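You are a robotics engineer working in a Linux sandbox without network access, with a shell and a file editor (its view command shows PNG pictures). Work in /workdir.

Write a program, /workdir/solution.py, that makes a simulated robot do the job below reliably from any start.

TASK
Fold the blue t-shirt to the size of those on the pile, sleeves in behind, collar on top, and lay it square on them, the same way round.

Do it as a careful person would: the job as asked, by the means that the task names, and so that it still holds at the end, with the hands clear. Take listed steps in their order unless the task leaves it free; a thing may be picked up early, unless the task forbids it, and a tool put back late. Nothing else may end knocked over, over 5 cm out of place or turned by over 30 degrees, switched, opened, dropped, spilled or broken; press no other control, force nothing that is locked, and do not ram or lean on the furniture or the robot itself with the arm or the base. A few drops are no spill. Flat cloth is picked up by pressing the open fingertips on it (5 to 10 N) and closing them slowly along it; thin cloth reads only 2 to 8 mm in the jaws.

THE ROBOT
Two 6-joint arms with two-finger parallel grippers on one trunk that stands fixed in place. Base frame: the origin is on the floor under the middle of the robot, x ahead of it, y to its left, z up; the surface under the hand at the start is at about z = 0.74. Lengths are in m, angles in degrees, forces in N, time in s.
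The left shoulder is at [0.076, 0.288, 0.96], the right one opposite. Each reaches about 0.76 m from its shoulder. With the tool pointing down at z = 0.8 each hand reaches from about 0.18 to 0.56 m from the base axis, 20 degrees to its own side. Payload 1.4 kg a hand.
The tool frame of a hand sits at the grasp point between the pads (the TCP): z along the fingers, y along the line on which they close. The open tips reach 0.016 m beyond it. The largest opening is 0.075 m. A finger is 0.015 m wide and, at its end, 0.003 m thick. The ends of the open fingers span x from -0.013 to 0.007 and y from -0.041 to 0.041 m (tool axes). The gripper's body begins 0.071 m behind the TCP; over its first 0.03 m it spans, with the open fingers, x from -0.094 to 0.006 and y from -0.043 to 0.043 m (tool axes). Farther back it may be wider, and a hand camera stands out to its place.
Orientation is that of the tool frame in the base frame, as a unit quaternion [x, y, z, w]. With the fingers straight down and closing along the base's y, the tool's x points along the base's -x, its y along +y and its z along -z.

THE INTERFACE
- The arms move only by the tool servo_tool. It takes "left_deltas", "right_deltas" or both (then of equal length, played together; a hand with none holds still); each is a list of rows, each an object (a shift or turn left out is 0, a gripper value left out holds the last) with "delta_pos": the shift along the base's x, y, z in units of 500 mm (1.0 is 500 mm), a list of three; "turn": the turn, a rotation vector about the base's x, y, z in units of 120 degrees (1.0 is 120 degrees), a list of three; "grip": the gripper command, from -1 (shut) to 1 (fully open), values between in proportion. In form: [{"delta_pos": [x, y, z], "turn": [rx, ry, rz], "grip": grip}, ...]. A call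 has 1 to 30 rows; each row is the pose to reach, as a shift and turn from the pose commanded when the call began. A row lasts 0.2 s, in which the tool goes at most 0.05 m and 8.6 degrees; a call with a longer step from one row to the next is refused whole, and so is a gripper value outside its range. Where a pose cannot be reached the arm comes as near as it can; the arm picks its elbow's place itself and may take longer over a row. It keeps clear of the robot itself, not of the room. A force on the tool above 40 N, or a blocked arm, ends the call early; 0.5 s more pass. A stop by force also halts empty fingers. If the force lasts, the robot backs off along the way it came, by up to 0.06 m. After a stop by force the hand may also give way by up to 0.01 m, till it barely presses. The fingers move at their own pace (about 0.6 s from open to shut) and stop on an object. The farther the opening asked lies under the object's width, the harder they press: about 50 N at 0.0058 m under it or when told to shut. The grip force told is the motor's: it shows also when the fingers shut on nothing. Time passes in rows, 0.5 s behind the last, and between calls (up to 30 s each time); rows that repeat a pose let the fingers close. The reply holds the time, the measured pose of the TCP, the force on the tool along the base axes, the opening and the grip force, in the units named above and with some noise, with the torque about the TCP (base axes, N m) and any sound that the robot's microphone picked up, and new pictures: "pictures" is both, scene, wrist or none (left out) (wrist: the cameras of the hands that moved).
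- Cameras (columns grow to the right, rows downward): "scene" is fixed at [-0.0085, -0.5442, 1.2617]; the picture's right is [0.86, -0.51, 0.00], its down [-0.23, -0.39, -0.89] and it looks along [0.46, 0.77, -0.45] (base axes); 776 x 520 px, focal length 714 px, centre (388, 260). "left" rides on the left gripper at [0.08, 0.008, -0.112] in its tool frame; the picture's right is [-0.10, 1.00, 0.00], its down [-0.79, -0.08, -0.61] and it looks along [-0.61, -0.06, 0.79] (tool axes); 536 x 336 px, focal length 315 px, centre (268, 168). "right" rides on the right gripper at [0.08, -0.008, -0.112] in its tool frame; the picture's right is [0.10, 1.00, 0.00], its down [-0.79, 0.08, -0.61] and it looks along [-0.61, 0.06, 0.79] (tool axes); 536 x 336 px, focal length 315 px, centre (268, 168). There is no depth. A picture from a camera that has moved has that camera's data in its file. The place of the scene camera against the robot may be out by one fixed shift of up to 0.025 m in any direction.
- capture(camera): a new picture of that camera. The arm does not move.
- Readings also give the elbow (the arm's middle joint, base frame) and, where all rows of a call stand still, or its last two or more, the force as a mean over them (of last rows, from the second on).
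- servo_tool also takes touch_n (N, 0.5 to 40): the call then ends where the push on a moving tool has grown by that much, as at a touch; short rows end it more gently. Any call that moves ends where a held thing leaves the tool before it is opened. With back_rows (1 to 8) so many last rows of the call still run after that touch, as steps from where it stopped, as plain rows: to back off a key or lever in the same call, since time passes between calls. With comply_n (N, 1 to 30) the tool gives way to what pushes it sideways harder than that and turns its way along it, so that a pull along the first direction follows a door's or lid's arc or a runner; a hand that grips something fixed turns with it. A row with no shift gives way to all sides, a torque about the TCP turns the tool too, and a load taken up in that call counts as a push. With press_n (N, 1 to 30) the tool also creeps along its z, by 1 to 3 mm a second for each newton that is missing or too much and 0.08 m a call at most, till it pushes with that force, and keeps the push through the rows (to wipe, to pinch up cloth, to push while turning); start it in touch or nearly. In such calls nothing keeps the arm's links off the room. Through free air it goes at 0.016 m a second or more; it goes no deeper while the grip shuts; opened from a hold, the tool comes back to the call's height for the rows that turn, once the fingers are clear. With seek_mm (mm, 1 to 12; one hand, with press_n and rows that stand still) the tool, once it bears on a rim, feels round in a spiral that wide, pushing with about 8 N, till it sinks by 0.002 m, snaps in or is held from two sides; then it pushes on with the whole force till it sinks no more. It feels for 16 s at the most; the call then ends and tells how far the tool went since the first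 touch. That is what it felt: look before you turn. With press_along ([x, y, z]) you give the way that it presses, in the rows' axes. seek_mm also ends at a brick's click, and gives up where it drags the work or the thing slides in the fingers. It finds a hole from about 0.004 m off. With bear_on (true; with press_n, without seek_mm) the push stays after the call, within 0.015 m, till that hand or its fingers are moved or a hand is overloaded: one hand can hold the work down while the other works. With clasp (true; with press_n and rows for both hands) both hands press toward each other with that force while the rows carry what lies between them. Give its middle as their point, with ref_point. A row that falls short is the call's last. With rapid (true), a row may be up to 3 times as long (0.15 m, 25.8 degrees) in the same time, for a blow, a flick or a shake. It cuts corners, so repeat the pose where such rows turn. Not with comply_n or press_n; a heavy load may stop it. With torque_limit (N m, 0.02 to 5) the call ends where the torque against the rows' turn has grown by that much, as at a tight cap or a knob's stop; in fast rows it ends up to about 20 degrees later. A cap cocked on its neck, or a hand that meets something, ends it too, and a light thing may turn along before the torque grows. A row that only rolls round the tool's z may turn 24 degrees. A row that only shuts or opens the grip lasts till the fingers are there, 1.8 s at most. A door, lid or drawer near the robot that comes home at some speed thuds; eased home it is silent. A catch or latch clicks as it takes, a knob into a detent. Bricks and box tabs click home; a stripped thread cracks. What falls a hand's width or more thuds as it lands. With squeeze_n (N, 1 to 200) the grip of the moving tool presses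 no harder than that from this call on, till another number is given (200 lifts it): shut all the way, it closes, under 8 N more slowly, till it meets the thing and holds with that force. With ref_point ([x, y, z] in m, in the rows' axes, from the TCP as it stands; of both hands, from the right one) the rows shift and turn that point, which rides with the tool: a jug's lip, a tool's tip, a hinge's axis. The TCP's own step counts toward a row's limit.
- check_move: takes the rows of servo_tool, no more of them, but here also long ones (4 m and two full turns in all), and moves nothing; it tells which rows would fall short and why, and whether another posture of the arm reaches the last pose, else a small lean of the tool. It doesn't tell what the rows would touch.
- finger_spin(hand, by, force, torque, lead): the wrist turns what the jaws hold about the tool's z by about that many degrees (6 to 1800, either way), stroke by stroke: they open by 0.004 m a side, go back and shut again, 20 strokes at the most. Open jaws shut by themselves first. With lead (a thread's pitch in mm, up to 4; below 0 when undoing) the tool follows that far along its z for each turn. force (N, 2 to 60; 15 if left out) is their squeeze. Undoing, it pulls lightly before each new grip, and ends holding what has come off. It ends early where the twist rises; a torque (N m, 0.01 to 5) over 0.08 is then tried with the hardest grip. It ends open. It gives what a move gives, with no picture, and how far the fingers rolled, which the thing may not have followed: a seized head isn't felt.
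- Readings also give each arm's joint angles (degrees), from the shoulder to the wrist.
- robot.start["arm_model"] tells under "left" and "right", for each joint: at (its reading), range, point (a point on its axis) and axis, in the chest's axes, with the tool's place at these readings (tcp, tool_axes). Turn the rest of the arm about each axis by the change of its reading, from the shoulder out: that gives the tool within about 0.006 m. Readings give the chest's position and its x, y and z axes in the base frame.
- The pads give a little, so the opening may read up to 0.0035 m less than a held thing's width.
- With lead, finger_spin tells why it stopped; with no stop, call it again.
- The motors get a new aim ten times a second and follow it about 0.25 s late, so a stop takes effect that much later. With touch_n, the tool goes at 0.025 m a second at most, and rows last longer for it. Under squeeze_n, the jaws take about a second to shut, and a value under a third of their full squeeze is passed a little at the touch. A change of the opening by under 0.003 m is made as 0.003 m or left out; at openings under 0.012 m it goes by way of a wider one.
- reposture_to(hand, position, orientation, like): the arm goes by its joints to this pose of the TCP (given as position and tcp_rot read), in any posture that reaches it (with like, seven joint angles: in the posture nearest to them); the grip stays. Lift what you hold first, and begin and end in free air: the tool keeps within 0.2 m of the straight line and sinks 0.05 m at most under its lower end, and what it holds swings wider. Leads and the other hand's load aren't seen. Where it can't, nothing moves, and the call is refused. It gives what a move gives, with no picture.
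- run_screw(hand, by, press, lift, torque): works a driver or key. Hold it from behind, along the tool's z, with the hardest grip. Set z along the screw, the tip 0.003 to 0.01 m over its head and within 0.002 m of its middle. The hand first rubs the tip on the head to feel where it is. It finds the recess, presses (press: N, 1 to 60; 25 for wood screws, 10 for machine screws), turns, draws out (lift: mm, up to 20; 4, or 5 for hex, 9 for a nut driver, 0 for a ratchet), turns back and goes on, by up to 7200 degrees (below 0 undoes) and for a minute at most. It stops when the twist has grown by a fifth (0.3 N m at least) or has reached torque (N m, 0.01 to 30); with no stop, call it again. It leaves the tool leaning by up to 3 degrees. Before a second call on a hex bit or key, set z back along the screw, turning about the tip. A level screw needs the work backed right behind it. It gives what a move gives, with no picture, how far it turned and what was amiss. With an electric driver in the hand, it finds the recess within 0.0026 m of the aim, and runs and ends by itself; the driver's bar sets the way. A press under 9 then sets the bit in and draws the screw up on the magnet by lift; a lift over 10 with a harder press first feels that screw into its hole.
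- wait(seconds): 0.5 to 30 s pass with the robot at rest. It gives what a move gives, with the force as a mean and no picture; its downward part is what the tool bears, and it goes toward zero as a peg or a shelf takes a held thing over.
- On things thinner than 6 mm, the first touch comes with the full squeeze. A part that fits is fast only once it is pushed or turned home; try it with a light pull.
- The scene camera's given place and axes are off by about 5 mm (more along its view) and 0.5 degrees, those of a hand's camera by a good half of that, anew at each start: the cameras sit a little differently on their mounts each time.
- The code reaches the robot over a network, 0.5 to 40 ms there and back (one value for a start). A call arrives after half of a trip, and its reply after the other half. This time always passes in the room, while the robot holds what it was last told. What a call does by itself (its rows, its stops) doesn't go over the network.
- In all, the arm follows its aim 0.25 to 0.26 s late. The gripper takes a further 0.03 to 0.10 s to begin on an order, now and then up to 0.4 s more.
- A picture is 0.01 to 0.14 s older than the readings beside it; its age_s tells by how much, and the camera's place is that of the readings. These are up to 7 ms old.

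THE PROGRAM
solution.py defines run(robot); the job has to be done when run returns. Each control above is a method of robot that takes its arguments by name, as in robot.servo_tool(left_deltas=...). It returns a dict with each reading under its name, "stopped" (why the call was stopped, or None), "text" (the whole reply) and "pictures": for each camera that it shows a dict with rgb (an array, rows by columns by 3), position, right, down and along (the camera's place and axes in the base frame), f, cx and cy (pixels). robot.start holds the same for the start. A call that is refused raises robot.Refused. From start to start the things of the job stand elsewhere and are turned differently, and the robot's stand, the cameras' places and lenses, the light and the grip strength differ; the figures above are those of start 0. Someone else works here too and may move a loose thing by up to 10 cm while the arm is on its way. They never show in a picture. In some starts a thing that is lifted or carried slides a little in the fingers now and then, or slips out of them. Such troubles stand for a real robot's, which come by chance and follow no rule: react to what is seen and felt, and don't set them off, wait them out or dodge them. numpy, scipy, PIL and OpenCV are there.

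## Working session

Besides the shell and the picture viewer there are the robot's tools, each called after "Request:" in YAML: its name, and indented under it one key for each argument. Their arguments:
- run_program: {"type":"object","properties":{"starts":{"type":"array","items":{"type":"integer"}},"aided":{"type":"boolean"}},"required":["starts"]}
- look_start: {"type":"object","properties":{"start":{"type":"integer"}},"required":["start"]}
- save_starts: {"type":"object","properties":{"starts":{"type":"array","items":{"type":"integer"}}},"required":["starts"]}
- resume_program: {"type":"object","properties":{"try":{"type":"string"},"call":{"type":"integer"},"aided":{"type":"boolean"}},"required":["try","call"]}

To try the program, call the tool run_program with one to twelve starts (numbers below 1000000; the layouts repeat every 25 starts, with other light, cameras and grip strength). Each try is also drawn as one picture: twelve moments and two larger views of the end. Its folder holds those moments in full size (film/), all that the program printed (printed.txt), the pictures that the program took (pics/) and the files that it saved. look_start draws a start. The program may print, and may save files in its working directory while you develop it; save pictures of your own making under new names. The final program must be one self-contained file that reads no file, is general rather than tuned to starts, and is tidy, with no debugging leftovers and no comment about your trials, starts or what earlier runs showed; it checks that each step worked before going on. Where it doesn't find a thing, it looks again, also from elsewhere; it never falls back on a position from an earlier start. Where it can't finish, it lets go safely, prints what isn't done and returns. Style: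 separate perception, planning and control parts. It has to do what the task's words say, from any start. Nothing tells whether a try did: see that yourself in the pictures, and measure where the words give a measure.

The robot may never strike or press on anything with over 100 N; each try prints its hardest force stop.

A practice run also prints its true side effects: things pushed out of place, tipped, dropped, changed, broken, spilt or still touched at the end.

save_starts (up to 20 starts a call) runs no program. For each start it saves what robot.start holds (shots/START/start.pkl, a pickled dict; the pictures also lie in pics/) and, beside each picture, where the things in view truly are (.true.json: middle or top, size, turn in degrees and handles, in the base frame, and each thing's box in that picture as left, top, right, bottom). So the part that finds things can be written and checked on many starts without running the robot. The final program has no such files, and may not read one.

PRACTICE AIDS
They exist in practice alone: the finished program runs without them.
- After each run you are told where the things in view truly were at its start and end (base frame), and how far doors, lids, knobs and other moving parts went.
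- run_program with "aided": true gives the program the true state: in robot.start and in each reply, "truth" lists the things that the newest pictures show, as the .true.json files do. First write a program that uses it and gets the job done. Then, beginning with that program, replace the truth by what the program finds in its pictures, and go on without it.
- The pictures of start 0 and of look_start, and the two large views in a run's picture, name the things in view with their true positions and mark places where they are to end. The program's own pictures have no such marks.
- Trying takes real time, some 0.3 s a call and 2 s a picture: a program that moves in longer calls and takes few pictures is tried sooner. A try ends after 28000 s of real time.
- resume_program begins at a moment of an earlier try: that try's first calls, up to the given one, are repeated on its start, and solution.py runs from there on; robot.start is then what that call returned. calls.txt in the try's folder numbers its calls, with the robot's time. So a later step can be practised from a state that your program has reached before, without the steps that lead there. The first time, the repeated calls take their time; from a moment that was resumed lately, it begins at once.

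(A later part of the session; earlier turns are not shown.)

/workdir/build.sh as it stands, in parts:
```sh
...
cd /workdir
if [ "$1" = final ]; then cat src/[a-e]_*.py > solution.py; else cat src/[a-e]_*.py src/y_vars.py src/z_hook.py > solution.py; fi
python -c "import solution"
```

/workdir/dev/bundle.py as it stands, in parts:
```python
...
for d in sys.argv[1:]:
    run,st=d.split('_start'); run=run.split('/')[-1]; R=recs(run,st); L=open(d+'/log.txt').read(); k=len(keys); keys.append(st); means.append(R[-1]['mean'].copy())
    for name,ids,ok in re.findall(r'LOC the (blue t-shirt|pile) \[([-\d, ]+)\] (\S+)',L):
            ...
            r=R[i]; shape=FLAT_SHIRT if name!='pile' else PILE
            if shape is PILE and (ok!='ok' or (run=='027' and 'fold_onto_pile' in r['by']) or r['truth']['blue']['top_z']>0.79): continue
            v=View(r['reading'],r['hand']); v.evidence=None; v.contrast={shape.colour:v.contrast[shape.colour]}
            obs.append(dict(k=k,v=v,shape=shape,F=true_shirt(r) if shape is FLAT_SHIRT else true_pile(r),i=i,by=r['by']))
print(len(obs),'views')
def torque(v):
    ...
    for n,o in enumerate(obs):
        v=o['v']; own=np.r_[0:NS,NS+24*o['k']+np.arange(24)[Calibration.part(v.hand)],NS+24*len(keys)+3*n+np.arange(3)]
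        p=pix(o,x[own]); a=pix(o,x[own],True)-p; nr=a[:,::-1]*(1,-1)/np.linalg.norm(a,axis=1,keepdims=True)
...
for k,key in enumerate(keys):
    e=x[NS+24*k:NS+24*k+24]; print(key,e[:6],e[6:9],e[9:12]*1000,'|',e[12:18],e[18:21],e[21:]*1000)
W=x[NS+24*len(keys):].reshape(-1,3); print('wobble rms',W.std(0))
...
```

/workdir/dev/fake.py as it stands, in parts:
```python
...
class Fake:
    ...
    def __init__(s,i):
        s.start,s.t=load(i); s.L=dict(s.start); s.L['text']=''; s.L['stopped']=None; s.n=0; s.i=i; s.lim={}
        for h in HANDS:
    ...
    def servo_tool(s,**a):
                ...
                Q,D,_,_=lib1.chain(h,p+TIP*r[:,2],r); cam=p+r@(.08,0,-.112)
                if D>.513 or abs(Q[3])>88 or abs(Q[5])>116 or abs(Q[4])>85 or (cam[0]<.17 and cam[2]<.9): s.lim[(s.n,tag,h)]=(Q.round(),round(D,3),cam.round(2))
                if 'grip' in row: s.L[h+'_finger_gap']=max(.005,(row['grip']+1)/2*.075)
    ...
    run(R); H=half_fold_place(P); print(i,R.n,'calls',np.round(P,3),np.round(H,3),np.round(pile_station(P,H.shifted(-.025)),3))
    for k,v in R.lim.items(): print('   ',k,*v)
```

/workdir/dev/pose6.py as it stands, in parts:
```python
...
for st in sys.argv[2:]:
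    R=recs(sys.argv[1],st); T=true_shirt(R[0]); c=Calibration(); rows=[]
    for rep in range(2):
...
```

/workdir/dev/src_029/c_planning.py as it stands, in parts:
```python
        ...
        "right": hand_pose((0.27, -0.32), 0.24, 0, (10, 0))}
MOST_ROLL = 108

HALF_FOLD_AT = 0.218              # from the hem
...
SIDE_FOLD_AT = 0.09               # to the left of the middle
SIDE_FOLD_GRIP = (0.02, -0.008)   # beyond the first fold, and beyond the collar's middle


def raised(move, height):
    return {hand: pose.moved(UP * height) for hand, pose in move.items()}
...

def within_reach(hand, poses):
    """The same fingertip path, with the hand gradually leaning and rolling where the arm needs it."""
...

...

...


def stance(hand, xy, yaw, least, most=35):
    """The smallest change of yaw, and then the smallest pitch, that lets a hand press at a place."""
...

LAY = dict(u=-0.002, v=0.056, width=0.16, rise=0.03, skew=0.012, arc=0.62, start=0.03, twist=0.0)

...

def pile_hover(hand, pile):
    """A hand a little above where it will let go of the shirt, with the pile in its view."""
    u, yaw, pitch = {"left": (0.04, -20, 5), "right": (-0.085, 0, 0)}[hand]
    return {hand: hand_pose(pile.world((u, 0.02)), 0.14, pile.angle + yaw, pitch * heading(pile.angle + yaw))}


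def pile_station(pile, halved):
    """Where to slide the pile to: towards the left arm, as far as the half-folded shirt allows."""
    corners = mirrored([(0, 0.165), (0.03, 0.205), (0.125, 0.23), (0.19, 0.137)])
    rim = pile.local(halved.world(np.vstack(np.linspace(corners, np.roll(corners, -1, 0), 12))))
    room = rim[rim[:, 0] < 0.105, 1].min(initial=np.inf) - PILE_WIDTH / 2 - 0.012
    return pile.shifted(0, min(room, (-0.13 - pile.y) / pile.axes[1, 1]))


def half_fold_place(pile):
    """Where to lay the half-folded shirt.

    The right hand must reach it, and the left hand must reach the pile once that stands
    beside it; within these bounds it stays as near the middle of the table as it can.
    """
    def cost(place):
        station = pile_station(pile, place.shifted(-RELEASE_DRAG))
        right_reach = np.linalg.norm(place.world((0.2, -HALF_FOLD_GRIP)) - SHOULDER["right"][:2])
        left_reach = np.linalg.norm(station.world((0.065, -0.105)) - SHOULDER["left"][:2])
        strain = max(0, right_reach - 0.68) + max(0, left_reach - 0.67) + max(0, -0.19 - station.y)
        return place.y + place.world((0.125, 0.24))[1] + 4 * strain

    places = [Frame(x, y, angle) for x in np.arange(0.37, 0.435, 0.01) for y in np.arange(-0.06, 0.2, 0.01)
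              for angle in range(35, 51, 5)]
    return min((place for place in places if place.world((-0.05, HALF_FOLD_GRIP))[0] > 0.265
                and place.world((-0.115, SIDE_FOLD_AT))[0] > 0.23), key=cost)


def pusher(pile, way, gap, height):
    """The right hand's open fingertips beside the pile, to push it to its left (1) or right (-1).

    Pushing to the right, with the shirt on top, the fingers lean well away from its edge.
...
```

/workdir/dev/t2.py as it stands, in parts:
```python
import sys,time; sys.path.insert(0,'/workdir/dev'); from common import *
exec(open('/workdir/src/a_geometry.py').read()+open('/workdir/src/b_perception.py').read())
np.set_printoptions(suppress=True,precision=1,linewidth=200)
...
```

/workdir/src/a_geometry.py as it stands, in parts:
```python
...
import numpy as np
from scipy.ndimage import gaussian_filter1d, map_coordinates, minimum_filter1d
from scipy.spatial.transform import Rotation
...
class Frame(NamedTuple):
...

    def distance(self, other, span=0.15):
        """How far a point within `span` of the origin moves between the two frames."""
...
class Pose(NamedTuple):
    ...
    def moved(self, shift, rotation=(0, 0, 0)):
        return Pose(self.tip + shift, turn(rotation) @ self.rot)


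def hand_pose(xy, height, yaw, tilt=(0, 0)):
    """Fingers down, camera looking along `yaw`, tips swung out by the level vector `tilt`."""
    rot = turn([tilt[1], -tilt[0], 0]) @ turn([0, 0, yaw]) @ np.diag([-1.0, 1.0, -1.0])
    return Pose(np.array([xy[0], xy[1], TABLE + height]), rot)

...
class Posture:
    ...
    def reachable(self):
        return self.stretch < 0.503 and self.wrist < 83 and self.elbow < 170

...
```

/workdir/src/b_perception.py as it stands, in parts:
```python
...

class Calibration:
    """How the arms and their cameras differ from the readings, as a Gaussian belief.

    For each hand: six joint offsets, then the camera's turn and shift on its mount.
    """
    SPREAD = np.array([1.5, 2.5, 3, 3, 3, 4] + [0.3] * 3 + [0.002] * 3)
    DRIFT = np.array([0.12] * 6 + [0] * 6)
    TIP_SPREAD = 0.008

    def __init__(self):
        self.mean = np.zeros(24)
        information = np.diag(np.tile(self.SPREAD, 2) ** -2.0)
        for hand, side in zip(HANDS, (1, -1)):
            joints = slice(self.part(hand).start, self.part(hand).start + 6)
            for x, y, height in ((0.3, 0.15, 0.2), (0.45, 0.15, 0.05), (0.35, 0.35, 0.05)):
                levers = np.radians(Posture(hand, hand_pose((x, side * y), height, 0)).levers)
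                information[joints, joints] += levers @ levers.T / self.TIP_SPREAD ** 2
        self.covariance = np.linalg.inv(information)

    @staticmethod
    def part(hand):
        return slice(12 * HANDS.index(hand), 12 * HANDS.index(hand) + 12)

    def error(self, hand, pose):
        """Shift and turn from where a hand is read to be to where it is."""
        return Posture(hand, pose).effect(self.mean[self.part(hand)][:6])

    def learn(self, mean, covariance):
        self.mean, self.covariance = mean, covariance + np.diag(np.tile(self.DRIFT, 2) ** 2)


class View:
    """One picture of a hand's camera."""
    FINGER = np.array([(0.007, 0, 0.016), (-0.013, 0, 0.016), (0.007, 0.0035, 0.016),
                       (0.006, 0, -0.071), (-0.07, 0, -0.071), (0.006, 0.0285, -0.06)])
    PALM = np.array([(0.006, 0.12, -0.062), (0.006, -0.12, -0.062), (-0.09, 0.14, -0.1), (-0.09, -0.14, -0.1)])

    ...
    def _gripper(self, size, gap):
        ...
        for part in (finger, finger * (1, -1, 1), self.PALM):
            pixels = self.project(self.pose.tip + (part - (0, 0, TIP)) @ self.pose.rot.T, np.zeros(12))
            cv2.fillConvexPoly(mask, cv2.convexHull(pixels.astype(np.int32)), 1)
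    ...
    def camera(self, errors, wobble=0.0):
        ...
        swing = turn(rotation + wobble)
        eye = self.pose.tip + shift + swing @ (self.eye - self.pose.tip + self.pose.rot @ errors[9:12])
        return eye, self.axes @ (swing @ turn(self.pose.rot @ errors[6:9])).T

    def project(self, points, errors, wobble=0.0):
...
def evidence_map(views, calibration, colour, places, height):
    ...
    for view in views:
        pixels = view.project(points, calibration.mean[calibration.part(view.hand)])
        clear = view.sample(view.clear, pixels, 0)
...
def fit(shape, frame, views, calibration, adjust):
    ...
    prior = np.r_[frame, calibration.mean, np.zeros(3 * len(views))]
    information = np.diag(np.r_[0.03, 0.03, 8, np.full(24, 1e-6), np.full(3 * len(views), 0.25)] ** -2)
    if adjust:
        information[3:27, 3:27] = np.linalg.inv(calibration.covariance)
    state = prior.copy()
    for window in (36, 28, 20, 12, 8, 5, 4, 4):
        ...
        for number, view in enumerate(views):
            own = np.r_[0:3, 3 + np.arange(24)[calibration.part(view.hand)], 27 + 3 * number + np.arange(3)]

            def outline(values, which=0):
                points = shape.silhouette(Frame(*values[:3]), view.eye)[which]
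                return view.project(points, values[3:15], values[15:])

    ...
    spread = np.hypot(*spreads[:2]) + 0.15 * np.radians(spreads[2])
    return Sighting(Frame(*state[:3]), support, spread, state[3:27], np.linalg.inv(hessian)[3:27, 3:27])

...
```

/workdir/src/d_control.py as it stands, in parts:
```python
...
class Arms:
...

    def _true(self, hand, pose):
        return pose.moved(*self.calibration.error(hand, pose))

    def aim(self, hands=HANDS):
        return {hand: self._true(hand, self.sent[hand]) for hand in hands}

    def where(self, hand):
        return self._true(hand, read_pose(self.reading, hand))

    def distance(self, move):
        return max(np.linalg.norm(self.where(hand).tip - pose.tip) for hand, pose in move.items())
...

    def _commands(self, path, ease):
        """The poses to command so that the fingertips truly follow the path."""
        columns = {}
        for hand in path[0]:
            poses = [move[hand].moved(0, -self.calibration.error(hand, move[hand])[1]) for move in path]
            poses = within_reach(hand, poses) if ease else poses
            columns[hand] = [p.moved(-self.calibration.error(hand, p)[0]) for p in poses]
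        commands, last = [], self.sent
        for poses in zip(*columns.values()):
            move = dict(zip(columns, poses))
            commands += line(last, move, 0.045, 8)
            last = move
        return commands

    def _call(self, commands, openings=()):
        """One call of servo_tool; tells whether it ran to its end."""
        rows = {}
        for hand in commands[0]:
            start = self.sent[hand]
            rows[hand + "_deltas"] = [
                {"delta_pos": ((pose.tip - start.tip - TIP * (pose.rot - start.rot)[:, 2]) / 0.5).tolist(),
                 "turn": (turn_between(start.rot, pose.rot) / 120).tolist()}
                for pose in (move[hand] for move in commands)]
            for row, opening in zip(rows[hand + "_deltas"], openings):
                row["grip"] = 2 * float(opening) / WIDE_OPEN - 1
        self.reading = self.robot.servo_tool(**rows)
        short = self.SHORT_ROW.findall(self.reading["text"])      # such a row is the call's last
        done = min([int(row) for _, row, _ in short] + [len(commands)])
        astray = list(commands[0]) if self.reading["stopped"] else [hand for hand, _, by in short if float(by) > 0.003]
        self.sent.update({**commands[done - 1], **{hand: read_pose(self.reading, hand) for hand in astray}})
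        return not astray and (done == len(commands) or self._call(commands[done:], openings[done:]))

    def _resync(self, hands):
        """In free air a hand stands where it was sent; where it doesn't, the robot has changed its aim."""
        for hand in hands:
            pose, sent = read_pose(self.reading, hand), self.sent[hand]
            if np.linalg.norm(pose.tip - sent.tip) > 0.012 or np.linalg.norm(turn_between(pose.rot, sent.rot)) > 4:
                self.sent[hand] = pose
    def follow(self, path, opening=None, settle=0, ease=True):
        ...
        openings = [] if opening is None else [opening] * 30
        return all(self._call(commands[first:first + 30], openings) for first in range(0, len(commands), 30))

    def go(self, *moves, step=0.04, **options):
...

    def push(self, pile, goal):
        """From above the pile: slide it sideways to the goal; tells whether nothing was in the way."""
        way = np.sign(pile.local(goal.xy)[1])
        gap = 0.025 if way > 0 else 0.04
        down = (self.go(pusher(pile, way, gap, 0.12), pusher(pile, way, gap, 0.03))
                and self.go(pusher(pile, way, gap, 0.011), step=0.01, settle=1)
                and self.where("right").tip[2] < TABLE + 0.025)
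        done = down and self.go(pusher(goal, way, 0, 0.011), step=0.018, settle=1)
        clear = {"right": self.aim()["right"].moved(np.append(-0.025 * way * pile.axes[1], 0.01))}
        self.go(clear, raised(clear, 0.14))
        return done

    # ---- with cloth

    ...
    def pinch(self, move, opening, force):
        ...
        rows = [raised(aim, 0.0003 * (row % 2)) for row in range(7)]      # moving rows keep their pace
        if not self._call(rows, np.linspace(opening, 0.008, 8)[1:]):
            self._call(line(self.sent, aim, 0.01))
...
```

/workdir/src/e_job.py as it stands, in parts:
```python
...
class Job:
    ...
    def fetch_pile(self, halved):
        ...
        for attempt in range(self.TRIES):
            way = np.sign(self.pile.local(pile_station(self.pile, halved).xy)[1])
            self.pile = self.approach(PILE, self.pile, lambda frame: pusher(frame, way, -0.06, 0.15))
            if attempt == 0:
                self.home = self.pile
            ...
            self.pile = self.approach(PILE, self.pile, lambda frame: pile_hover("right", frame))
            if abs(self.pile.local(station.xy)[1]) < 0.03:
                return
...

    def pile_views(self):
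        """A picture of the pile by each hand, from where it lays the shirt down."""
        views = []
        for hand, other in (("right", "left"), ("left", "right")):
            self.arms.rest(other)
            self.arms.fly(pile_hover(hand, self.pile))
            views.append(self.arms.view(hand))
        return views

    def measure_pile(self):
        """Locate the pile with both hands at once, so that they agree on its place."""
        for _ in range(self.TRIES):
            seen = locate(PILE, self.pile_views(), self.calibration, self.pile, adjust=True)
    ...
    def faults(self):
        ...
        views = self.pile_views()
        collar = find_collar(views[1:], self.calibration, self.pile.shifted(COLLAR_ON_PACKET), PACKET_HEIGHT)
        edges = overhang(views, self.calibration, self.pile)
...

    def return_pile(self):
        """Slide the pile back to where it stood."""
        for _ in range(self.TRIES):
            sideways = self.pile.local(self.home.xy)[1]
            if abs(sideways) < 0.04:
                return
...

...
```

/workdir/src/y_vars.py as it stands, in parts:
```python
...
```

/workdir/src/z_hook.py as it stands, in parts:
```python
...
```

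```bash
cd /workdir; python - <<'E'
def sub(path, a, b):
    s=open(path).read(); assert s.count(a)==1,(path,a,s.count(a)); open(path,'w').write(s.replace(a,b))
b='src/b_perception.py'
s=open(b).read(); i=s.index('class Calibration:'); j=s.index('class View:')
s=s[:i]+'''class Calibration:
    """How the arms and their cameras differ from the readings, as a Gaussian belief.

    For each hand: six joint offsets, a shift of the whole arm, and the camera's turn and shift
    on its mount. Straight ahead of its shoulder a hand is very nearly where it is read to be.
    """
    SPREAD = np.array([0.6, 0.5, 0.5, 3.5, 2, 4] + [0.03] * 3 + [0.35] * 3 + [0.0025] * 3)
    DRIFT = np.array([0.05] * 6 + [0] * 9)
    AHEAD_SPREAD = 0.003

    def __init__(self):
        blocks = []
        for hand in HANDS:
            ahead = Posture(hand, hand_pose((0.47, SHOULDER[hand][1]), 0.1, 0))
            tip = np.c_[np.radians(ahead.levers).T, np.eye(3), np.zeros((3, 6))] / self.AHEAD_SPREAD
            blocks.append(np.linalg.inv(np.diag(self.SPREAD ** -2) + tip.T @ tip))
        self.covariance = block_diag(*blocks)
        self.mean = np.zeros(len(self.covariance))

    @staticmethod
    def part(hand):
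        return np.arange(15) + 15 * HANDS.index(hand)

    def of(self, hand):
        return self.mean[self.part(hand)]

    def error(self, hand, pose):
        """Shift and turn from where a hand is read to be to where it is."""
        shift, rotation = Posture(hand, pose).effect(self.of(hand)[:6])
        return shift + self.of(hand)[6:9], rotation

    def learn(self, mean, covariance):
        self.mean, self.covariance = mean, covariance + np.diag(np.tile(self.DRIFT, 2) ** 2)


'''+s[j:]
open(b,'w').write(s)
sub('src/a_geometry.py','from scipy.ndimage','from scipy.linalg import block_diag\nfrom scipy.ndimage')
sub(b,'@ self.pose.rot.T, np.zeros(12))','@ self.pose.rot.T, np.zeros(15))')
sub(b,'''        eye = self.pose.tip + shift + swing @ (self.eye - self.pose.tip + self.pose.rot @ errors[9:12])
        return eye, self.axes @ (swing @ turn(self.pose.rot @ errors[6:9])).T
''','''        eye = self.pose.tip + shift + errors[6:9] + swing @ (self.eye - self.pose.tip + self.pose.rot @ errors[12:])
        return eye, self.axes @ (swing @ turn(self.pose.rot @ errors[9:12])).T
''')
sub(b,'view.project(points, calibration.mean[calibration.part(view.hand)])','view.project(points, calibration.of(view.hand))')
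sub(b,'''    information = np.diag(np.r_[0.03, 0.03, 8, np.full(24, 1e-6), np.full(3 * len(views), 0.25)] ** -2)
    if adjust:
        information[3:27, 3:27] = np.linalg.inv(calibration.covariance)
''','''    arms = slice(3, 3 + len(calibration.mean))      # the state: frame, calibration, each view's wobble
    information = block_diag(np.diag(np.array([0.03, 0.03, 8]) ** -2),
                             np.linalg.inv(calibration.covariance) * (1 if adjust else 1e8),
                             np.eye(3 * len(views)) / 0.25 ** 2)
''')
sub(b,'own = np.r_[0:3, 3 + np.arange(24)[calibration.part(view.hand)], 27 + 3 * number + np.arange(3)]','own = np.r_[0:3, arms.start + calibration.part(view.hand), arms.stop + 3 * number + np.arange(3)]')
sub(b,'view.project(points, values[3:15], values[15:])','view.project(points, values[3:-3], values[-3:])')
sub(b,'state[3:27], np.linalg.inv(hessian)[3:27, 3:27])','state[arms], np.linalg.inv(hessian)[arms, arms])')
sub('src/z_hook.py',"log('   cal', calibration.mean[:6], calibration.mean[9:12] * 1000, calibration.mean[12:18], calibration.mean[21:] * 1000)","log('   cal', *[x for h in HANDS for x in (calibration.of(h)[:6], calibration.of(h)[6:9] * 1000, calibration.of(h)[12:] * 1000)])")
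s=open('dev/bundle.py').read()
s=s.replace("means.append(R[-1]['mean'].copy())","c=Calibration()")
s=s.replace("    for name,ids,ok in re.findall(r'LOC the (blue t-shirt|pile) \\[([-\\d, ]+)\\] (\\S+)',L):","    if run=='032': L=''.join('LOC the blue t-shirt [%d] ok\\n'%i for i in range(0,56,3))\n    for name,ids,ok in re.findall(r'LOC the (blue t-shirt|pile) \\[([-\\d, ]+)\\] (\\S+)',L):")
s=s.replace("if shape is PILE and (ok!='ok' or","if shape is PILE and ((ok!='ok' and run!='031') or")
s=s.replace("v=View(r['reading'],r['hand']); v.evidence=None;","v=View(r['reading'],r['hand'])\n            if shape is FLAT_SHIRT: locate(shape,[v],c,true_shirt(r),True)\n            v.evidence=None;")
s=s.replace("print(len(obs),'views')","    means.append(c.mean.copy())\nprint(len(obs),'views')")
s=s.replace("np.arange(24)[Calibration.part(v.hand)]","Calibration.part(v.hand)").replace("24*","30*").replace("NS+30*k+24","NS+30*k+30").replace("NS+12","NS+15")
s=s.replace("print(key,e[:6],e[6:9],e[9:12]*1000,'|',e[12:18],e[18:21],e[21:]*1000)","print(key,*[y.round(1) for h in (e[:15],e[15:]) for y in (h[:6],h[6:9]*1000,h[12:]*1000)])")
s=s[:s.index('pickle.dump')]
open('dev/bundle.py','w').write(s)
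E
time FIX="0 40 41 42 43 44 45" python dev/bundle.py runs/032_start{4,13,14,3} runs/031_start{53,1012,13,4,15,7,14,1034}
```

```text
177 views
20 2.356775899477632
12 0.43891287338832985
8 0.38928536485111703
5 0.3811415900673736
4 0.3703125336144968
4 0.3644043886571733
4 0.3622851605473203
shirt [[-0.0, 167.2], [265.0, 167.9], [248.8, 206.0], [343.5, 265.0], [401.6, 164.7], [439.8, 69.8], [448.7, 58.3], [434.5, 0.0]] h [0.9  0.64] badge [293.17  38.31]
pile [[-114.9, 49.5], [-105.1, 85.6], [85.0, 93.1], [96.4, 59.3], [110.2, 53.6], [97.1, 0.0]] h [27.96 27.11] shift [ 2.97 -0.8 ] grow 0.19168839852838246 dz [ 0.65  3.33  3.9   4.59 -4.52 -6.64] [4.54 4.54 4.56 4.57 4.55 4.55]
sag [ 0.    0.05 -0.05  0.38  0.39  0.67] [1.   0.01 0.03 0.11 0.16 0.5 ] 
back [ 0. -0. -0.  0. -0.  0.] [0. 0. 0. 0. 0. 0.]
4 [ 0.2 -0.1  0.5  0.1 -1.  -8. ] [ 4.2  7.4 -1.2] [-1.5 -0.5  0.2] [ 0.3 -0.   0.  -1.1 -2.3 -0.4] [-5.8  4.   1.3] [ 2.4  1.  -0.9]
13 [ 0.5  0.1  0.3  2.8 -0.8 -1.4] [12.   1.9 -1.2] [ 0.4 -2.3 -2.9] [ 0.8  0.2 -0.  -3.  -3.  -3.8] [-13.1   5.4   6.3] [ 0.8  0.1 -2. ]
14 [-0.3 -0.   0.2  4.2  2.6 -0.3] [16.2 -3.  -2.1] [ 3.   0.3 -1.8] [ 0.3  0.   0.1  2.3 -1.2 -1.1] [11.1  2.1  1.6] [0.6 2.  2.4]
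3 [ 1.  -0.   0.2 -6.2 -2.4  0.6] [-25.6   2.7   3.2] [-0.7 -1.8  1.9] [-0.2 -0.1 -0.1  2.3  0.2  3.8] [ 9.  -3.7  0.5] [-1.5  1.2 -0.5]
53 [ 0.5 -0.4 -0.1 -5.3 -2.3 -0. ] [-23.1   5.    2.6] [ 2.9  1.7 -0.8] [-0.5 -0.5  0.2  2.5  1.   3.3] [13.  -2.4 -3.9] [-4.   0.2  1.8]
1012 [ 0.1 -0.1  0.1  4.3  0.8 -1.6] [19.7 -1.4 -6.5] [2.2 2.  1.1] [-0.  -0.4 -0.2  1.8 -1.2 -1.5] [ 7.8  3.3 -4.8] [ 2.5  0.3 -4.4]
13 [ 0.  -0.2 -0.   3.7 -0.8 -1.7] [13.7  4.7 -3.9] [ 1.4  1.  -0.9] [ 0.7 -0.2 -0.1 -2.5 -2.7 -3.8] [-9.   5.5  0.7] [-0.1  0.  -3.9]
4 [ 0.4 -0.  -0.1  0.8 -1.3 -7.8] [ 3.1  5.7 -2.5] [-0.5  0.6  1.2] [ 0.4 -0.1 -0.1 -0.7 -1.7 -0.2] [-0.4  1.7 -2.4] [ 1.3  1.2 -2. ]
15 [ 0.3  0.1  0.1  2.1  1.3 -2.5] [10.5 -4.  -3.8] [3.1 1.2 1.5] [ 0.5 -0.5  0.1  1.1 -0.5 -5.6] [8.4 0.9 2.5] [ 3.5 -0.5  3.3]
7 [0.4 0.2 0.4 1.6 0.4 1.6] [ 9.2 -4.7 -0.6] [1.2 1.1 0.9] [-0.1 -0.4 -0.4 -1.4  1.3  2.2] [-5.9 -5.1 -0.1] [-2.   1.5  0.6]
14 [ 0.2 -0.2  0.2  4.8  2.4  0. ] [20.7 -5.1 -4. ] [ 1.9 -0.9 -1.1] [ 0.3 -0.1  0.2  2.2 -0.9 -0.9] [13.2  1.  -3.3] [-0.8  1.9 -0.9]
1034 [-0.1 -0.1 -0.1  3.5 -0.7  1.2] [16.5  0.6 -2.2] [ 3.1 -1.2  0.4] [-0.3  0.1 -0.3 -1.4  0.5 -3.7] [-6.1  1.2  0.6] [ 1.8 -2.8 -8.4]
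wobble rms [0.16 0.12 0.13]
14 2 right 31 28 [ 0.15  0.02 -0.06]
14 8 right 39 32 [-0.02 -0.2  -0.14]
14 9 right 62 52 [-0.27 -0.04 -0.07]
14 10 right 65 55 [0.09 0.16 0.1 ]
14 11 left 30 0 [ 0.01 -0.01 -0.  ]
1034 2 right 18 18 [ 0.19 -0.05 -0.02]
1034 3 right 53 46 [-0.01 -0.2  -0.08]
1034 9 right 39 31 [-0.22 -0.01 -0.04]
1034 10 right 60 48 [-0.04  0.12 -0.07]
1034 11 right 55 49 [ 0.09 -0.07 -0.19]
1034 12 right 60 52 [0.03 0.05 0.13]
1034 13 right 50 45 [-0.01 -0.09 -0.21]
1034 14 right 59 50 [0.09 0.08 0.15]
1034 15 right 52 46 [ 0.06 -0.07 -0.2 ]
1034 16 right 59 51 [-0.02  0.06  0.1 ]
1034 17 right 54 45 [-0.11  0.12 -0.02]
1034 18 left 27 1 [-0.06  0.06 -0.01]
1034 19 right 51 45 [ 0.02 -0.05 -0.19]
1034 20 right 59 51 [0.03 0.13 0.12]
1034 21 left 33 3 [-0.02 -0.03 -0.03]
real	0m42.977s
user	1m3.686s
sys	0m0.596s
```

```bash
cd /workdir; cat >> dev/rec.py <<'E'
def recal(run,st):
    import re
    R=recs(run,st); L=open(f'/workdir/runs/{run}_start{st}/log.txt').read(); c=Calibration()
    for ids,f in re.findall(r'LOC the blue t-shirt \[([\d, ]+)\] ok \(([-\d. ]+)\)',L):
        locate(FLAT_SHIRT,[View(R[int(i)]['reading'],R[int(i)]['hand']) for i in ids.split(',')],c,Frame(*map(float,f.split())),True)
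    return R,L,c
E
python - <<'E'
import sys,re; sys.path.insert(0,'/workdir/dev'); from rec import *
ims=[]
for st in '53 1012 13 4 15 7 14 1034'.split():
    R,L,c=recal('031',st); a,b=map(int,re.findall(r'LOC the pile \[(\d+), (\d+)\]',L)[-1])
    ims.append(overlay(R[b],PILE,true_pile(R[b]),c.mean,w=480,tag=st)); print(st,c.of('left')[:6],c.of('left')[6:9]*1000,R[b]['reading']['left_joint angles'],R[b]['reading']['pictures']['left'].get('age_s'))
cv2.imwrite('v/a.png',tile(ims,3))
E
```

```text
53 [ 0.1 -0.2  0.1 -6.5 -2.4 -0.1] [-28.2   7.9   4.8] [53.1, 51.1, 0.0, 58.6, 37.7, 95.5, 36.7] 0.026
1012 [-0.  -0.1  0.4  3.6  0.8 -1.9] [17.9  1.8 -4.6] [55.4, 58.3, 0.0, 34.5, 71.2, 92.6, 37.5] 0.028
13 [ 0.2 -0.2  0.1  2.9 -1.  -0.6] [13.9  4.2 -2.5] [49.7, 63.1, 0.0, 33.1, 47.5, 94.3, 30.4] 0.048
4 [ 0.2 -0.1  0.1 -0.  -1.7 -7.7] [ 1.  10.2 -1.2] [57.1, 53.5, 0.0, 46.7, 55.7, 95.0, 31.7] 0.039
15 [ 0.   0.1  0.3  2.1  1.2 -1.6] [11.1 -0.2 -3.3] [54.9, 58.0, 0.0, 34.8, 72.7, 92.1, 35.4] 0.019
7 [0.2 0.4 0.5 0.7 0.5 1.8] [ 6.6 -3.8  1.4] [52.5, 56.6, 0.0, 41.2, 52.7, 92.3, 36.8] 0.033
14 [ 0.  -0.2  0.1  4.4  2.1 -0.6] [19.5 -4.4 -3.7] [46.9, 60.8, 0.0, 32.4, 54.3, 90.8, 31.5] 0.028
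1034 [-0.1  0.   0.2  3.4 -0.9  2.9] [16.5  3.5 -0.4] [55.7, 65.1, 0.0, 29.1, 48.9, 94.8, 42.7] 0.051
```

View /workdir/v/a.png

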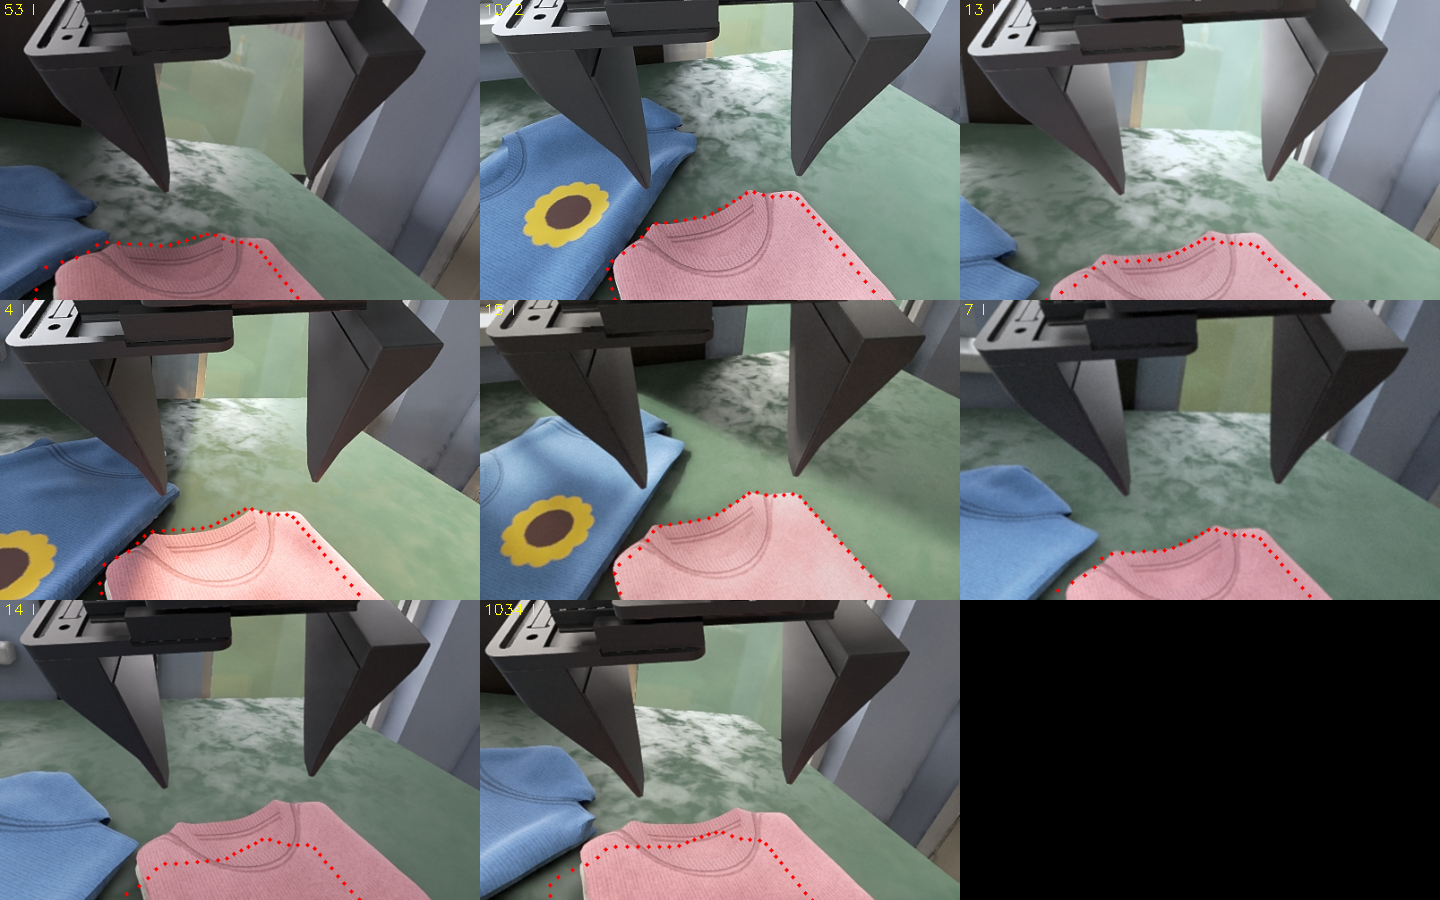

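```bash
cd /workdir; python - <<'E'
import sys,re; sys.path.insert(0,'/workdir/dev'); from rec import *
ims=[]
for st,idx in (('13',None),('14',None),('1034',18),('1034',25)):
    R,L,c=recal('031',st); a,b=map(int,re.findall(r'LOC the pile \[(\d+), (\d+)\]',L)[-1]); b=idx or b
    r=R[b]; v=View(r['reading'],'left'); im=np.ascontiguousarray(r['reading']['pictures']['left']['rgb'][...,::-1]); e=c.of('left')
    H=true_pile(R[2])
    for x in np.arange(.5,1.3,.1):
        for y in np.arange(H.y-.13,.3,.1):
            q=v.project(np.array([x,y,TABLE]),e); cv2.circle(im,tuple(np.clip(q,-999,999).astype(int).tolist()),2,(0,255,255),-1)
    for q in v.project(PILE.silhouette(true_pile(r),v.eye)[0],e): cv2.circle(im,tuple(np.clip(q,-999,999).astype(int).tolist()),2,(0,0,255),-1)
    b_=r['truth']['blue']
    for p in b_['own_corners']+b_['corners']: cv2.circle(im,tuple(np.clip(v.project(np.array(p),e),-999,999).astype(int).tolist()),3,(0,255,0),-1)
    ims.append(cv2.resize(im[::-1,::-1],None,fx=1.3,fy=1.3))
    print(st,b,true_pile(r),(v.pose.rot.T@(v.eye-v.pose.tip))*1000,v.axes@v.pose.rot*100,r['reading']['left_wrist_force'],r['reading']['left_wrist_torque'],v.pose.rot[:,2]*100)
cv2.imwrite('v/a.png',tile(ims,2))
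E
```

```text
13 11 Frame(x=0.419, y=-0.195, angle=5.0) [  79.     7.3 -128.2] [[ -9.7  99.5   0.1]
 [-78.9  -7.6 -61. ]
 [-60.7  -6.   79.2]] [-5.9, 7.6, -3.0] [0.01, -0.02, -0.06] [ 44.1 -40.2 -80.3]
14 11 Frame(x=0.416, y=-0.172, angle=5.0) [  79.9    8.3 -128. ] [[ -9.7  99.5   0.1]
 [-78.8  -7.6 -61. ]
 [-60.7  -6.   79.2]] [-9.2, 10.6, -3.1] [-0.07, -0.09, -0.01] [ 37.7 -38.2 -84.4]
1034 18 Frame(x=0.375, y=-0.24, angle=4.0) [  79.5    7.6 -128. ] [[ -9.9  99.5  -0.1]
 [-78.7  -7.9 -61.2]
 [-60.9  -6.   79.1]] [-5.4, 8.2, -1.8] [-0.03, -0.09, -0.04] [ 41.9 -46.5 -78. ]
1034 25 Frame(x=0.375, y=-0.24, angle=4.0) [  79.8    7.8 -127.5] [[-10.1  99.5  -0.2]
 [-78.8  -8.1 -61.1]
 [-60.8  -6.   79.2]] [-3.8, 4.2, 0.4] [-0.03, -0.11, 0.02] [ 44.  -47.4 -76.3]
```

View /workdir/v/a.png

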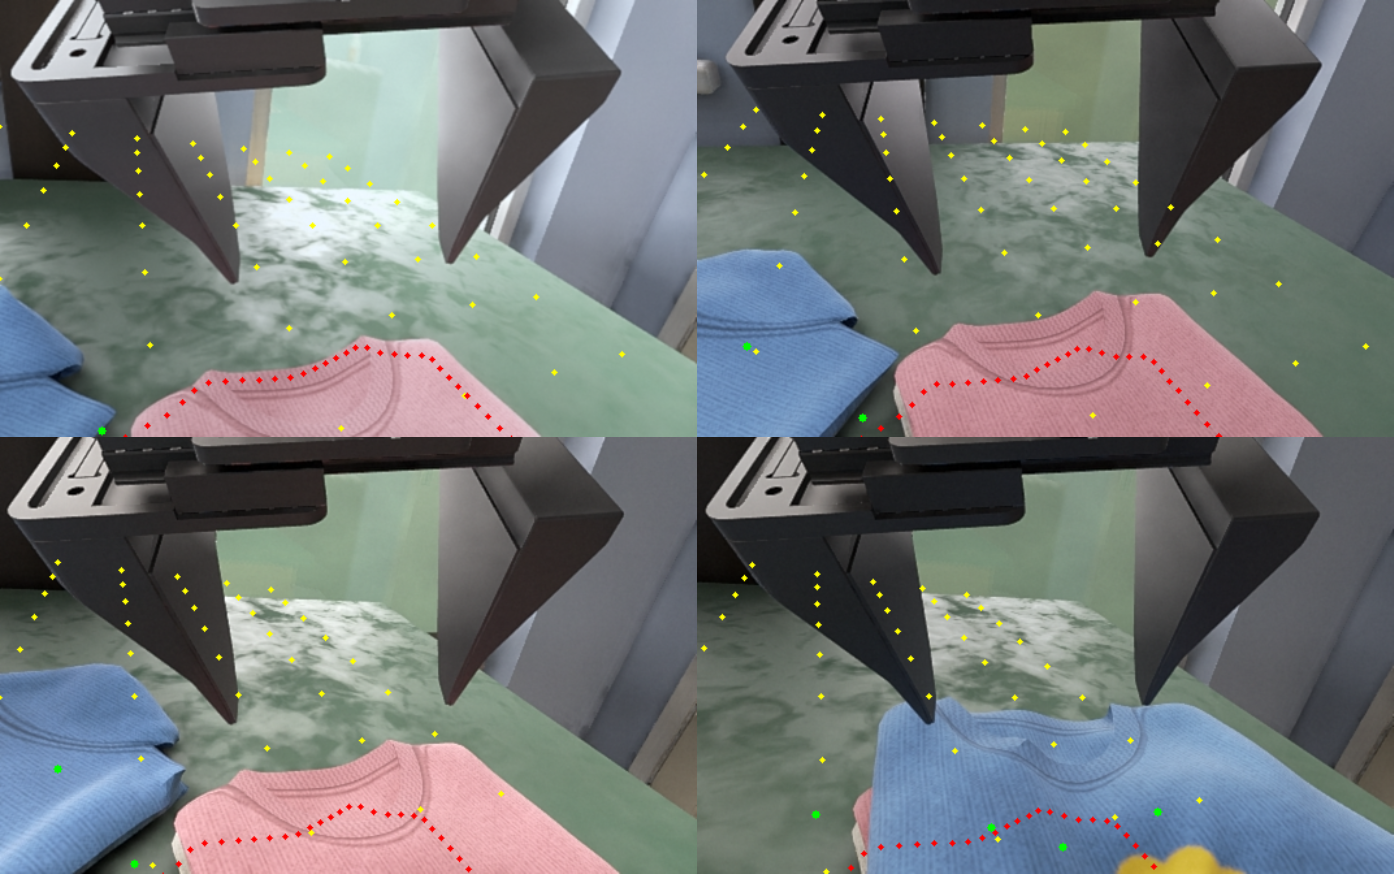

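```bash
cd /workdir; python - <<'E'
def sub(path, a, b):
    s=open(path).read(); assert s.count(a)==1,(path,a,s.count(a)); open(path,'w').write(s.replace(a,b))
def between(path,a,b,new):
    s=open(path).read(); i=s.index(a); j=s.index(b,i) if b else len(s); open(path,'w').write(s[:i]+new+s[j:])
a='src/a_geometry.py'; b='src/b_perception.py'; c='src/c_planning.py'; d='src/d_control.py'; e='src/e_job.py'
sub(a,'self.stretch < 0.503 and','self.stretch < 0.497 and')
sub(b,'''    def learn(self, mean, covariance):''','''    def truly(self, hand, pose):
        return pose.moved(*self.error(hand, pose))

    def reading(self, hand, pose):
        """What a hand reads when it truly is at the pose."""
        guess = pose
        for _ in range(2):
            guess = pose.moved(*np.negative(self.error(hand, guess)))
        return guess

    def learn(self, mean, covariance):''')
between(c,'def within_reach(','def stance(','''def within_reach(hand, poses, calibration):
    """The same fingertip path, with the hand gradually leaning and rolling where the arm needs it."""
    def ramped(needs):
        index = np.arange(len(needs))
        return (np.asarray(needs) - 3 * np.abs(index[:, None] - index)).max(1)

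    def leaning(pose, angle):
        return pose.moved(0, -angle * Posture(hand, pose).side)

    def fits(pose):
        return Posture(hand, pose).reachable and Posture(hand, calibration.reading(hand, pose)).reachable

    leans = [next((a for a in range(0, MOST_LEAN, 2) if fits(leaning(p, a))), MOST_LEAN) for p in poses]
    poses = [leaning(p, a) for p, a in zip(poses, ramped(leans))]
    rolls = np.array([Posture(hand, calibration.reading(hand, p)).roll for p in poses])
    way = np.sign(rolls[np.abs(rolls).argmax()])
    excess = ramped(np.maximum(way * rolls - MOST_ROLL, 0))
    return [p.moved(0, -way * a * p.rot[:, 2]) for p, a in zip(poses, excess)]


''')
sub(c,'MOST_ROLL = 108\n','MOST_ROLL, MOST_LEAN = 108, 70\n')
between(c,'def pile_hover(',None,'''def pile_hover(hand, pile):
    """A hand a little above the pile, much as it will stand to lay the shirt, with the pile in its view."""
    u, v, yaw, pitch = {"left": (-0.04, 0.06, -35, 5), "right": (-0.085, 0, 0, -6)}[hand]
    return {hand: hand_pose(pile.world((u, v)), 0.15, pile.angle + yaw, pitch * heading(pile.angle + yaw))}


def half_fold_place(pile):
    """Where to lay the half-folded shirt: aslant, as far left as the right hand reaches, clear of the pile."""
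    return Frame(0.425, max(-0.04, pile.y + 0.31), 50)


def pile_station(pile, halved):
    """Where to slide the pile to: as near to the left arm as the half-folded shirt allows."""
    corners = mirrored([(0, 0.165), (0.03, 0.205), (0.125, 0.23), (0.19, 0.137)])
    rim = halved.world(np.vstack(np.linspace(corners, np.roll(corners, -1, 0), 30)))
    for y in np.arange(STATION[1], pile.y, -0.004):
        slant = MOST_SLANT * (y - pile.y)
        station = pile._replace(x=np.clip(STATION[0], pile.x - slant, pile.x + slant), y=y)
        gaps = [np.abs(Frame(*frame).local(rim)) - (0.105, PILE_WIDTH / 2) for frame in np.linspace(pile, station, 12)]
        if np.max(gaps, axis=2).min() > 0.01:
            return station
    return pile


def pusher(pile, course, gap, height):
    """The right hand's open fingertips beside the pile, to push it along a course (in its frame).

    Pushing to the right, with the shirt on top, the fingers lean well away from its edge.
    """
    way = 1 if course[1] > 0 else -1
    slant = np.clip(course[0] / max(abs(course[1]), 0.01), -MOST_SLANT, MOST_SLANT)
    xy = pile.world((0.004 - slant * PILE_WIDTH / 2, -way * (PILE_WIDTH / 2 + 0.004 + gap)))
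    return {"right": hand_pose(xy, height, pile.angle - 90 * way, (8 if way > 0 else -18) * pile.axes[1])}


''')
sub(c,'''SIDE_FOLD_GRIP = (0.02, -0.008)   # beyond the first fold, and beyond the collar's middle
''','''SIDE_FOLD_GRIP = (0.02, -0.008)   # beyond the first fold, and beyond the collar's middle
STATION = (0.33, -0.14)           # where both hands reach the pile best
MOST_SLANT = 0.4                  # of a push on the pile's side
''')
sub(c,'LAY = dict(u=-0.002, v=0.056, width=0.16, rise=0.03, skew=0.012, arc=0.62, start=0.03, twist=0.0)','LAY = dict(u=-0.018, v=0.046, width=0.138, rise=0.03, skew=0.0, arc=0.62, start=-0.012, twist=0.0)')
between(d,'    def _true(','    def distance(','''    def aim(self, hands=HANDS):
        return {hand: self.calibration.truly(hand, self.sent[hand]) for hand in hands}

    def where(self, hand):
        return self.calibration.truly(hand, read_pose(self.reading, hand))

''')
between(d,'    def _commands(','    def _resync(','''    def _commands(self, path, ease):
        """The poses to command so that the fingertips truly follow the path."""
        columns = {}
        for hand in path[0]:
            poses = [move[hand] for move in path]
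            poses = within_reach(hand, poses, self.calibration) if ease else poses
            columns[hand] = [self.calibration.reading(hand, pose) for pose in poses]
        commands, last = [], self.sent
        for poses in zip(*columns.values()):
            move = dict(zip(columns, poses))
            commands += line(last, move, 0.045, 8)
            last = move
        return commands

    def _call(self, commands, openings=()):
        """One call of servo_tool; gives how many of its rows are behind the hands, 0 if they are held up."""
        rows = {}
        for hand in commands[0]:
            start = self.sent[hand]
            rows[hand + "_deltas"] = [
                {"delta_pos": ((pose.tip - start.tip - TIP * (pose.rot - start.rot)[:, 2]) / 0.5).tolist(),
                 "turn": (turn_between(start.rot, pose.rot) / 120).tolist()}
                for pose in (move[hand] for move in commands)]
            for row, opening in zip(rows[hand + "_deltas"], openings):
                row["grip"] = 2 * float(opening) / WIDE_OPEN - 1
        self.reading = self.robot.servo_tool(**rows)
        if self.reading["stopped"]:
            self.sent.update({hand: read_pose(self.reading, hand) for hand in commands[0]})
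            return 0
        short = self.SHORT_ROW.findall(self.reading["text"])      # such a row is the call's last
        done = min([int(row) for _, row, _, _ in short] + [len(commands)])
        self.sent.update(commands[done - 1])
        for hand, _, distance, angle in short:
            self.sent[hand] = self.sent[hand].towards(read_pose(self.reading, hand), float(distance), float(angle))
        return done if all(float(distance) < 0.03 for _, _, distance, _ in short) else 0

''')
sub(d,'''short by ([\\d.]+) m")''','''short by ([\\d.]+) m and ([\\d.]+)")''')
sub(d,'''        return all(self._call(commands[first:first + 30], openings) for first in range(0, len(commands), 30))
''','''        while commands:
            lead = line(self.sent, commands[0], 0.046, 8.2)
            done = self._call((lead + commands[1:])[:30], openings)
            if not done:
                return False
            commands = commands[max(1, done + 1 - len(lead)):]
        return True
''')
sub(d,'''        if not self._call(rows, np.linspace(opening, 0.008, 8)[1:]):''','''        if self._call(rows, np.linspace(opening, 0.008, 8)[1:]) < len(rows):''')
sub(a,'''        return Pose(self.tip + shift, turn(rotation) @ self.rot)
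''','''        return Pose(self.tip + shift, turn(rotation) @ self.rot)

    def towards(self, other, distance, angle):
        shift, rotation = other.tip - self.tip, turn_between(self.rot, other.rot)
        return self.moved(shift * distance / max(np.linalg.norm(shift), distance, 1e-9),
                          rotation * angle / max(np.linalg.norm(rotation), angle, 1e-9))
''')
between(d,'    def push(self','    # ---- with cloth','''    def push(self, pile, goal):
        """From above the pile: slide it sideways to the goal; tells whether nothing was in the way."""
        course = pile.local(goal.xy)
        gap = 0.025 if course[1] > 0 else 0.04
        down = (self.go(pusher(pile, course, gap, 0.12), pusher(pile, course, gap, 0.03))
                and self.go(pusher(pile, course, gap, 0.011), step=0.01, settle=1)
                and self.where("right").tip[2] < TABLE + 0.025)
        done = down and self.go(pusher(pile, course, 0, 0.011), pusher(goal, course, 0, 0.011), step=0.015, settle=1)
        clear = {"right": self.aim()["right"].moved(np.append(-0.025 * np.sign(course[1]) * pile.axes[1], 0.01))}
        self.go(clear, raised(clear, 0.14))
        return done

''')
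sub(e,'''            way = np.sign(self.pile.local(pile_station(self.pile, halved).xy)[1])
            self.pile = self.approach(PILE, self.pile, lambda frame: pusher(frame, way, -0.06, 0.15))
''','''            self.pile = self.approach(PILE, self.pile, lambda frame: pusher(frame, (0, 1), -0.06, 0.15))
''')
sub(e,'''            if abs(self.pile.local(station.xy)[1]) < 0.03:''','''            if self.pile.local(station.xy)[1] < 0.03:''')
between(e,'    def return_pile(','    def fold_shirt(','''    def return_pile(self):
        """Slide the pile back to where it stood."""
        for attempt in range(self.TRIES + 1):
            course = self.pile.local(self.home.xy)
            if abs(course[1]) < 0.035 or attempt == self.TRIES:
                break
            self.arms.rest("left")
            if self.arms.fly(pusher(self.pile, course, 0.04, 0.12)) and self.arms.push(self.pile, self.home):
                self.pile = self.home
            self.pile = self.spot_pile()
        if np.linalg.norm(course) > 0.05:
            raise Unfinished("the pile is not back in its place")

''')
between(e,'    def pile_views(','    def measure_pile(','''    def pile_views(self):
        """Pictures of the pile from close by: the right hand's, with open and shut fingers, then the left's."""
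        self.arms.rest("left")
        self.arms.fly(pile_hover("right", self.pile))
        views = [self.arms.view("right")]
        self.arms.grip(["right"], 0.004)
        views.append(self.arms.view("right"))
        self.arms.rest("right")
        self.arms.fly(pile_hover("left", self.pile))
        return views + [self.arms.view("left")]

''')
sub(e,'find_collar(views[1:],','find_collar(views[-1:],')
sub('dev/fake.py',"    run(R);","    if os.environ.get('CAL'):\n        c0=globals().setdefault('_ci',Calibration.__init__); k=float(os.environ['CAL'])\n        def init(s):\n            c0(s)\n            for h in HANDS: p=s.part(h); s.mean[p[3]]=k; s.mean[p[6]]=0.0044*k\n        Calibration.__init__=init\n    run(R);")
sub('dev/fake.py',"if D>.513 or","R.lean[(tag,h)]=max(R.lean.get((tag,h),0),np.degrees(np.arccos(-r[2,2])))\n                if D>.503 or")
sub('dev/fake.py',"s.lim={}","s.lim={}; s.lean={}")
sub('dev/fake.py',"    for k,v in R.lim.items()","    print('    lean',{k[0].replace('fold_','')+k[1][0]:round(v) for k,v in R.lean.items() if v>45})\n    for k,v in R.lim.items()")
E
echo 'VARS={}' > src/y_vars.py; ./build.sh; time python dev/fake.py 0 3 13 14 15 9 16 2>&1 | cut -c1-260| tail -40;  CAL=-6 python dev/fake.py 3 14 | cut -c1-260; CAL=5 python dev/fake.py 3 14| cut -c1-260
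```

```text
Done: the t-shirt lies folded on the pile.
0 51 calls [ 0.327 -0.485  1.   ] [ 0.425 -0.04  50.   ] [ 0.33  -0.192  1.   ]
    lean {'in_half.fold.carryr': 55, 'onto_pile.fold.carryl': 55}
Done: the t-shirt lies folded on the pile.
3 51 calls [ 0.377 -0.335  1.   ] [ 0.425 -0.025 50.   ] [ 0.33 -0.18  1.  ]
    lean {'in_half.fold.carryr': 57, 'onto_pile.fold.carryl': 51}
Done: the t-shirt lies folded on the pile.
13 51 calls [ 0.427 -0.385  1.   ] [ 0.425 -0.04  50.   ] [ 0.359 -0.216  1.   ]
    lean {'in_half.fold.carryr': 55, 'onto_pile.fold.carryl': 65}
Done: the t-shirt lies folded on the pile.
14 51 calls [ 0.427 -0.385  1.   ] [ 0.425 -0.04  50.   ] [ 0.359 -0.216  1.   ]
    lean {'in_half.fold.carryr': 55, 'onto_pile.fold.carryl': 65}
Done: the t-shirt lies folded on the pile.
15 51 calls [ 0.327 -0.535  1.   ] [ 0.425 -0.04  50.   ] [ 0.33  -0.192  1.   ]
    lean {'in_half.fold.carryr': 55, 'onto_pile.fold.carryl': 55}
Done: the t-shirt lies folded on the pile.
9 51 calls [ 0.377 -0.335  1.   ] [ 0.425 -0.025 50.   ] [ 0.33 -0.18  1.  ]
    lean {'in_half.fold.carryr': 57, 'onto_pile.fold.carryl': 51}
Done: the t-shirt lies folded on the pile.
16 51 calls [ 0.327 -0.335  1.   ] [ 0.425 -0.025 50.   ] [ 0.33 -0.18  1.  ]
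    lean {'in_half.fold.carryr': 57, 'onto_pile.fold.carryl': 51}
Done: the t-shirt lies folded on the pile.
3 51 calls [ 0.377 -0.335  1.   ] [ 0.425 -0.025 50.   ] [ 0.33 -0.18  1.  ]
    lean {'in_half.fold.carryr': 57, 'onto_pile.fold.carryl': 49}
    (6, 'fold.take.pinch', 'right') [ 21.  84.  14.  71.  30. -59.] 0.519 [ 0.55 -0.18  0.83]
    (7, 'fold.take.pinch', 'right') [ 21.  90.  14.  71.  29. -59.] 0.517 [ 0.54 -0.18  0.78]
    (8, 'fold.take.pinch', 'right') [ 21.  90.  14.  71.  29. -59.] 0.517 [ 0.54 -0.18  0.78]
    (9, 'take.pinch.grip', 'right') [ 21.  90.  14.  71.  29. -59.] 0.517 [ 0.54 -0.18  0.78]
    (10, 'fold_in_half.fold.carry', 'right') [ 21.  75.  39.  55.  30. -59.] 0.504 [ 0.54 -0.18  0.8 ]
Done: the t-shirt lies folded on the pile.
14 51 calls [ 0.427 -0.385  1.   ] [ 0.425 -0.04  50.   ] [ 0.359 -0.216  1.   ]
    lean {'in_half.fold.carryr': 55, 'onto_pile.fold.carryl': 63}
Done: the t-shirt lies folded on the pile.
3 51 calls [ 0.377 -0.335  1.   ] [ 0.425 -0.025 50.   ] [ 0.33 -0.18  1.  ]
    lean {'meet_shirt.approach.flyr': 47, 'find.overhead.flyr': 47, 'in_half.fold.carryr': 61, 'onto_pile.fold.carryl': 56}
Done: the t-shirt lies folded on the pile.
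14 51 calls [ 0.427 -0.385  1.   ] [ 0.425 -0.04  50.   ] [ 0.359 -0.216  1.   ]
    lean {'in_half.fold.carryr': 59, 'onto_pile.fold.carryl': 70}
real	0m7.573s
user	0m7.700s
sys	0m0.078s
```

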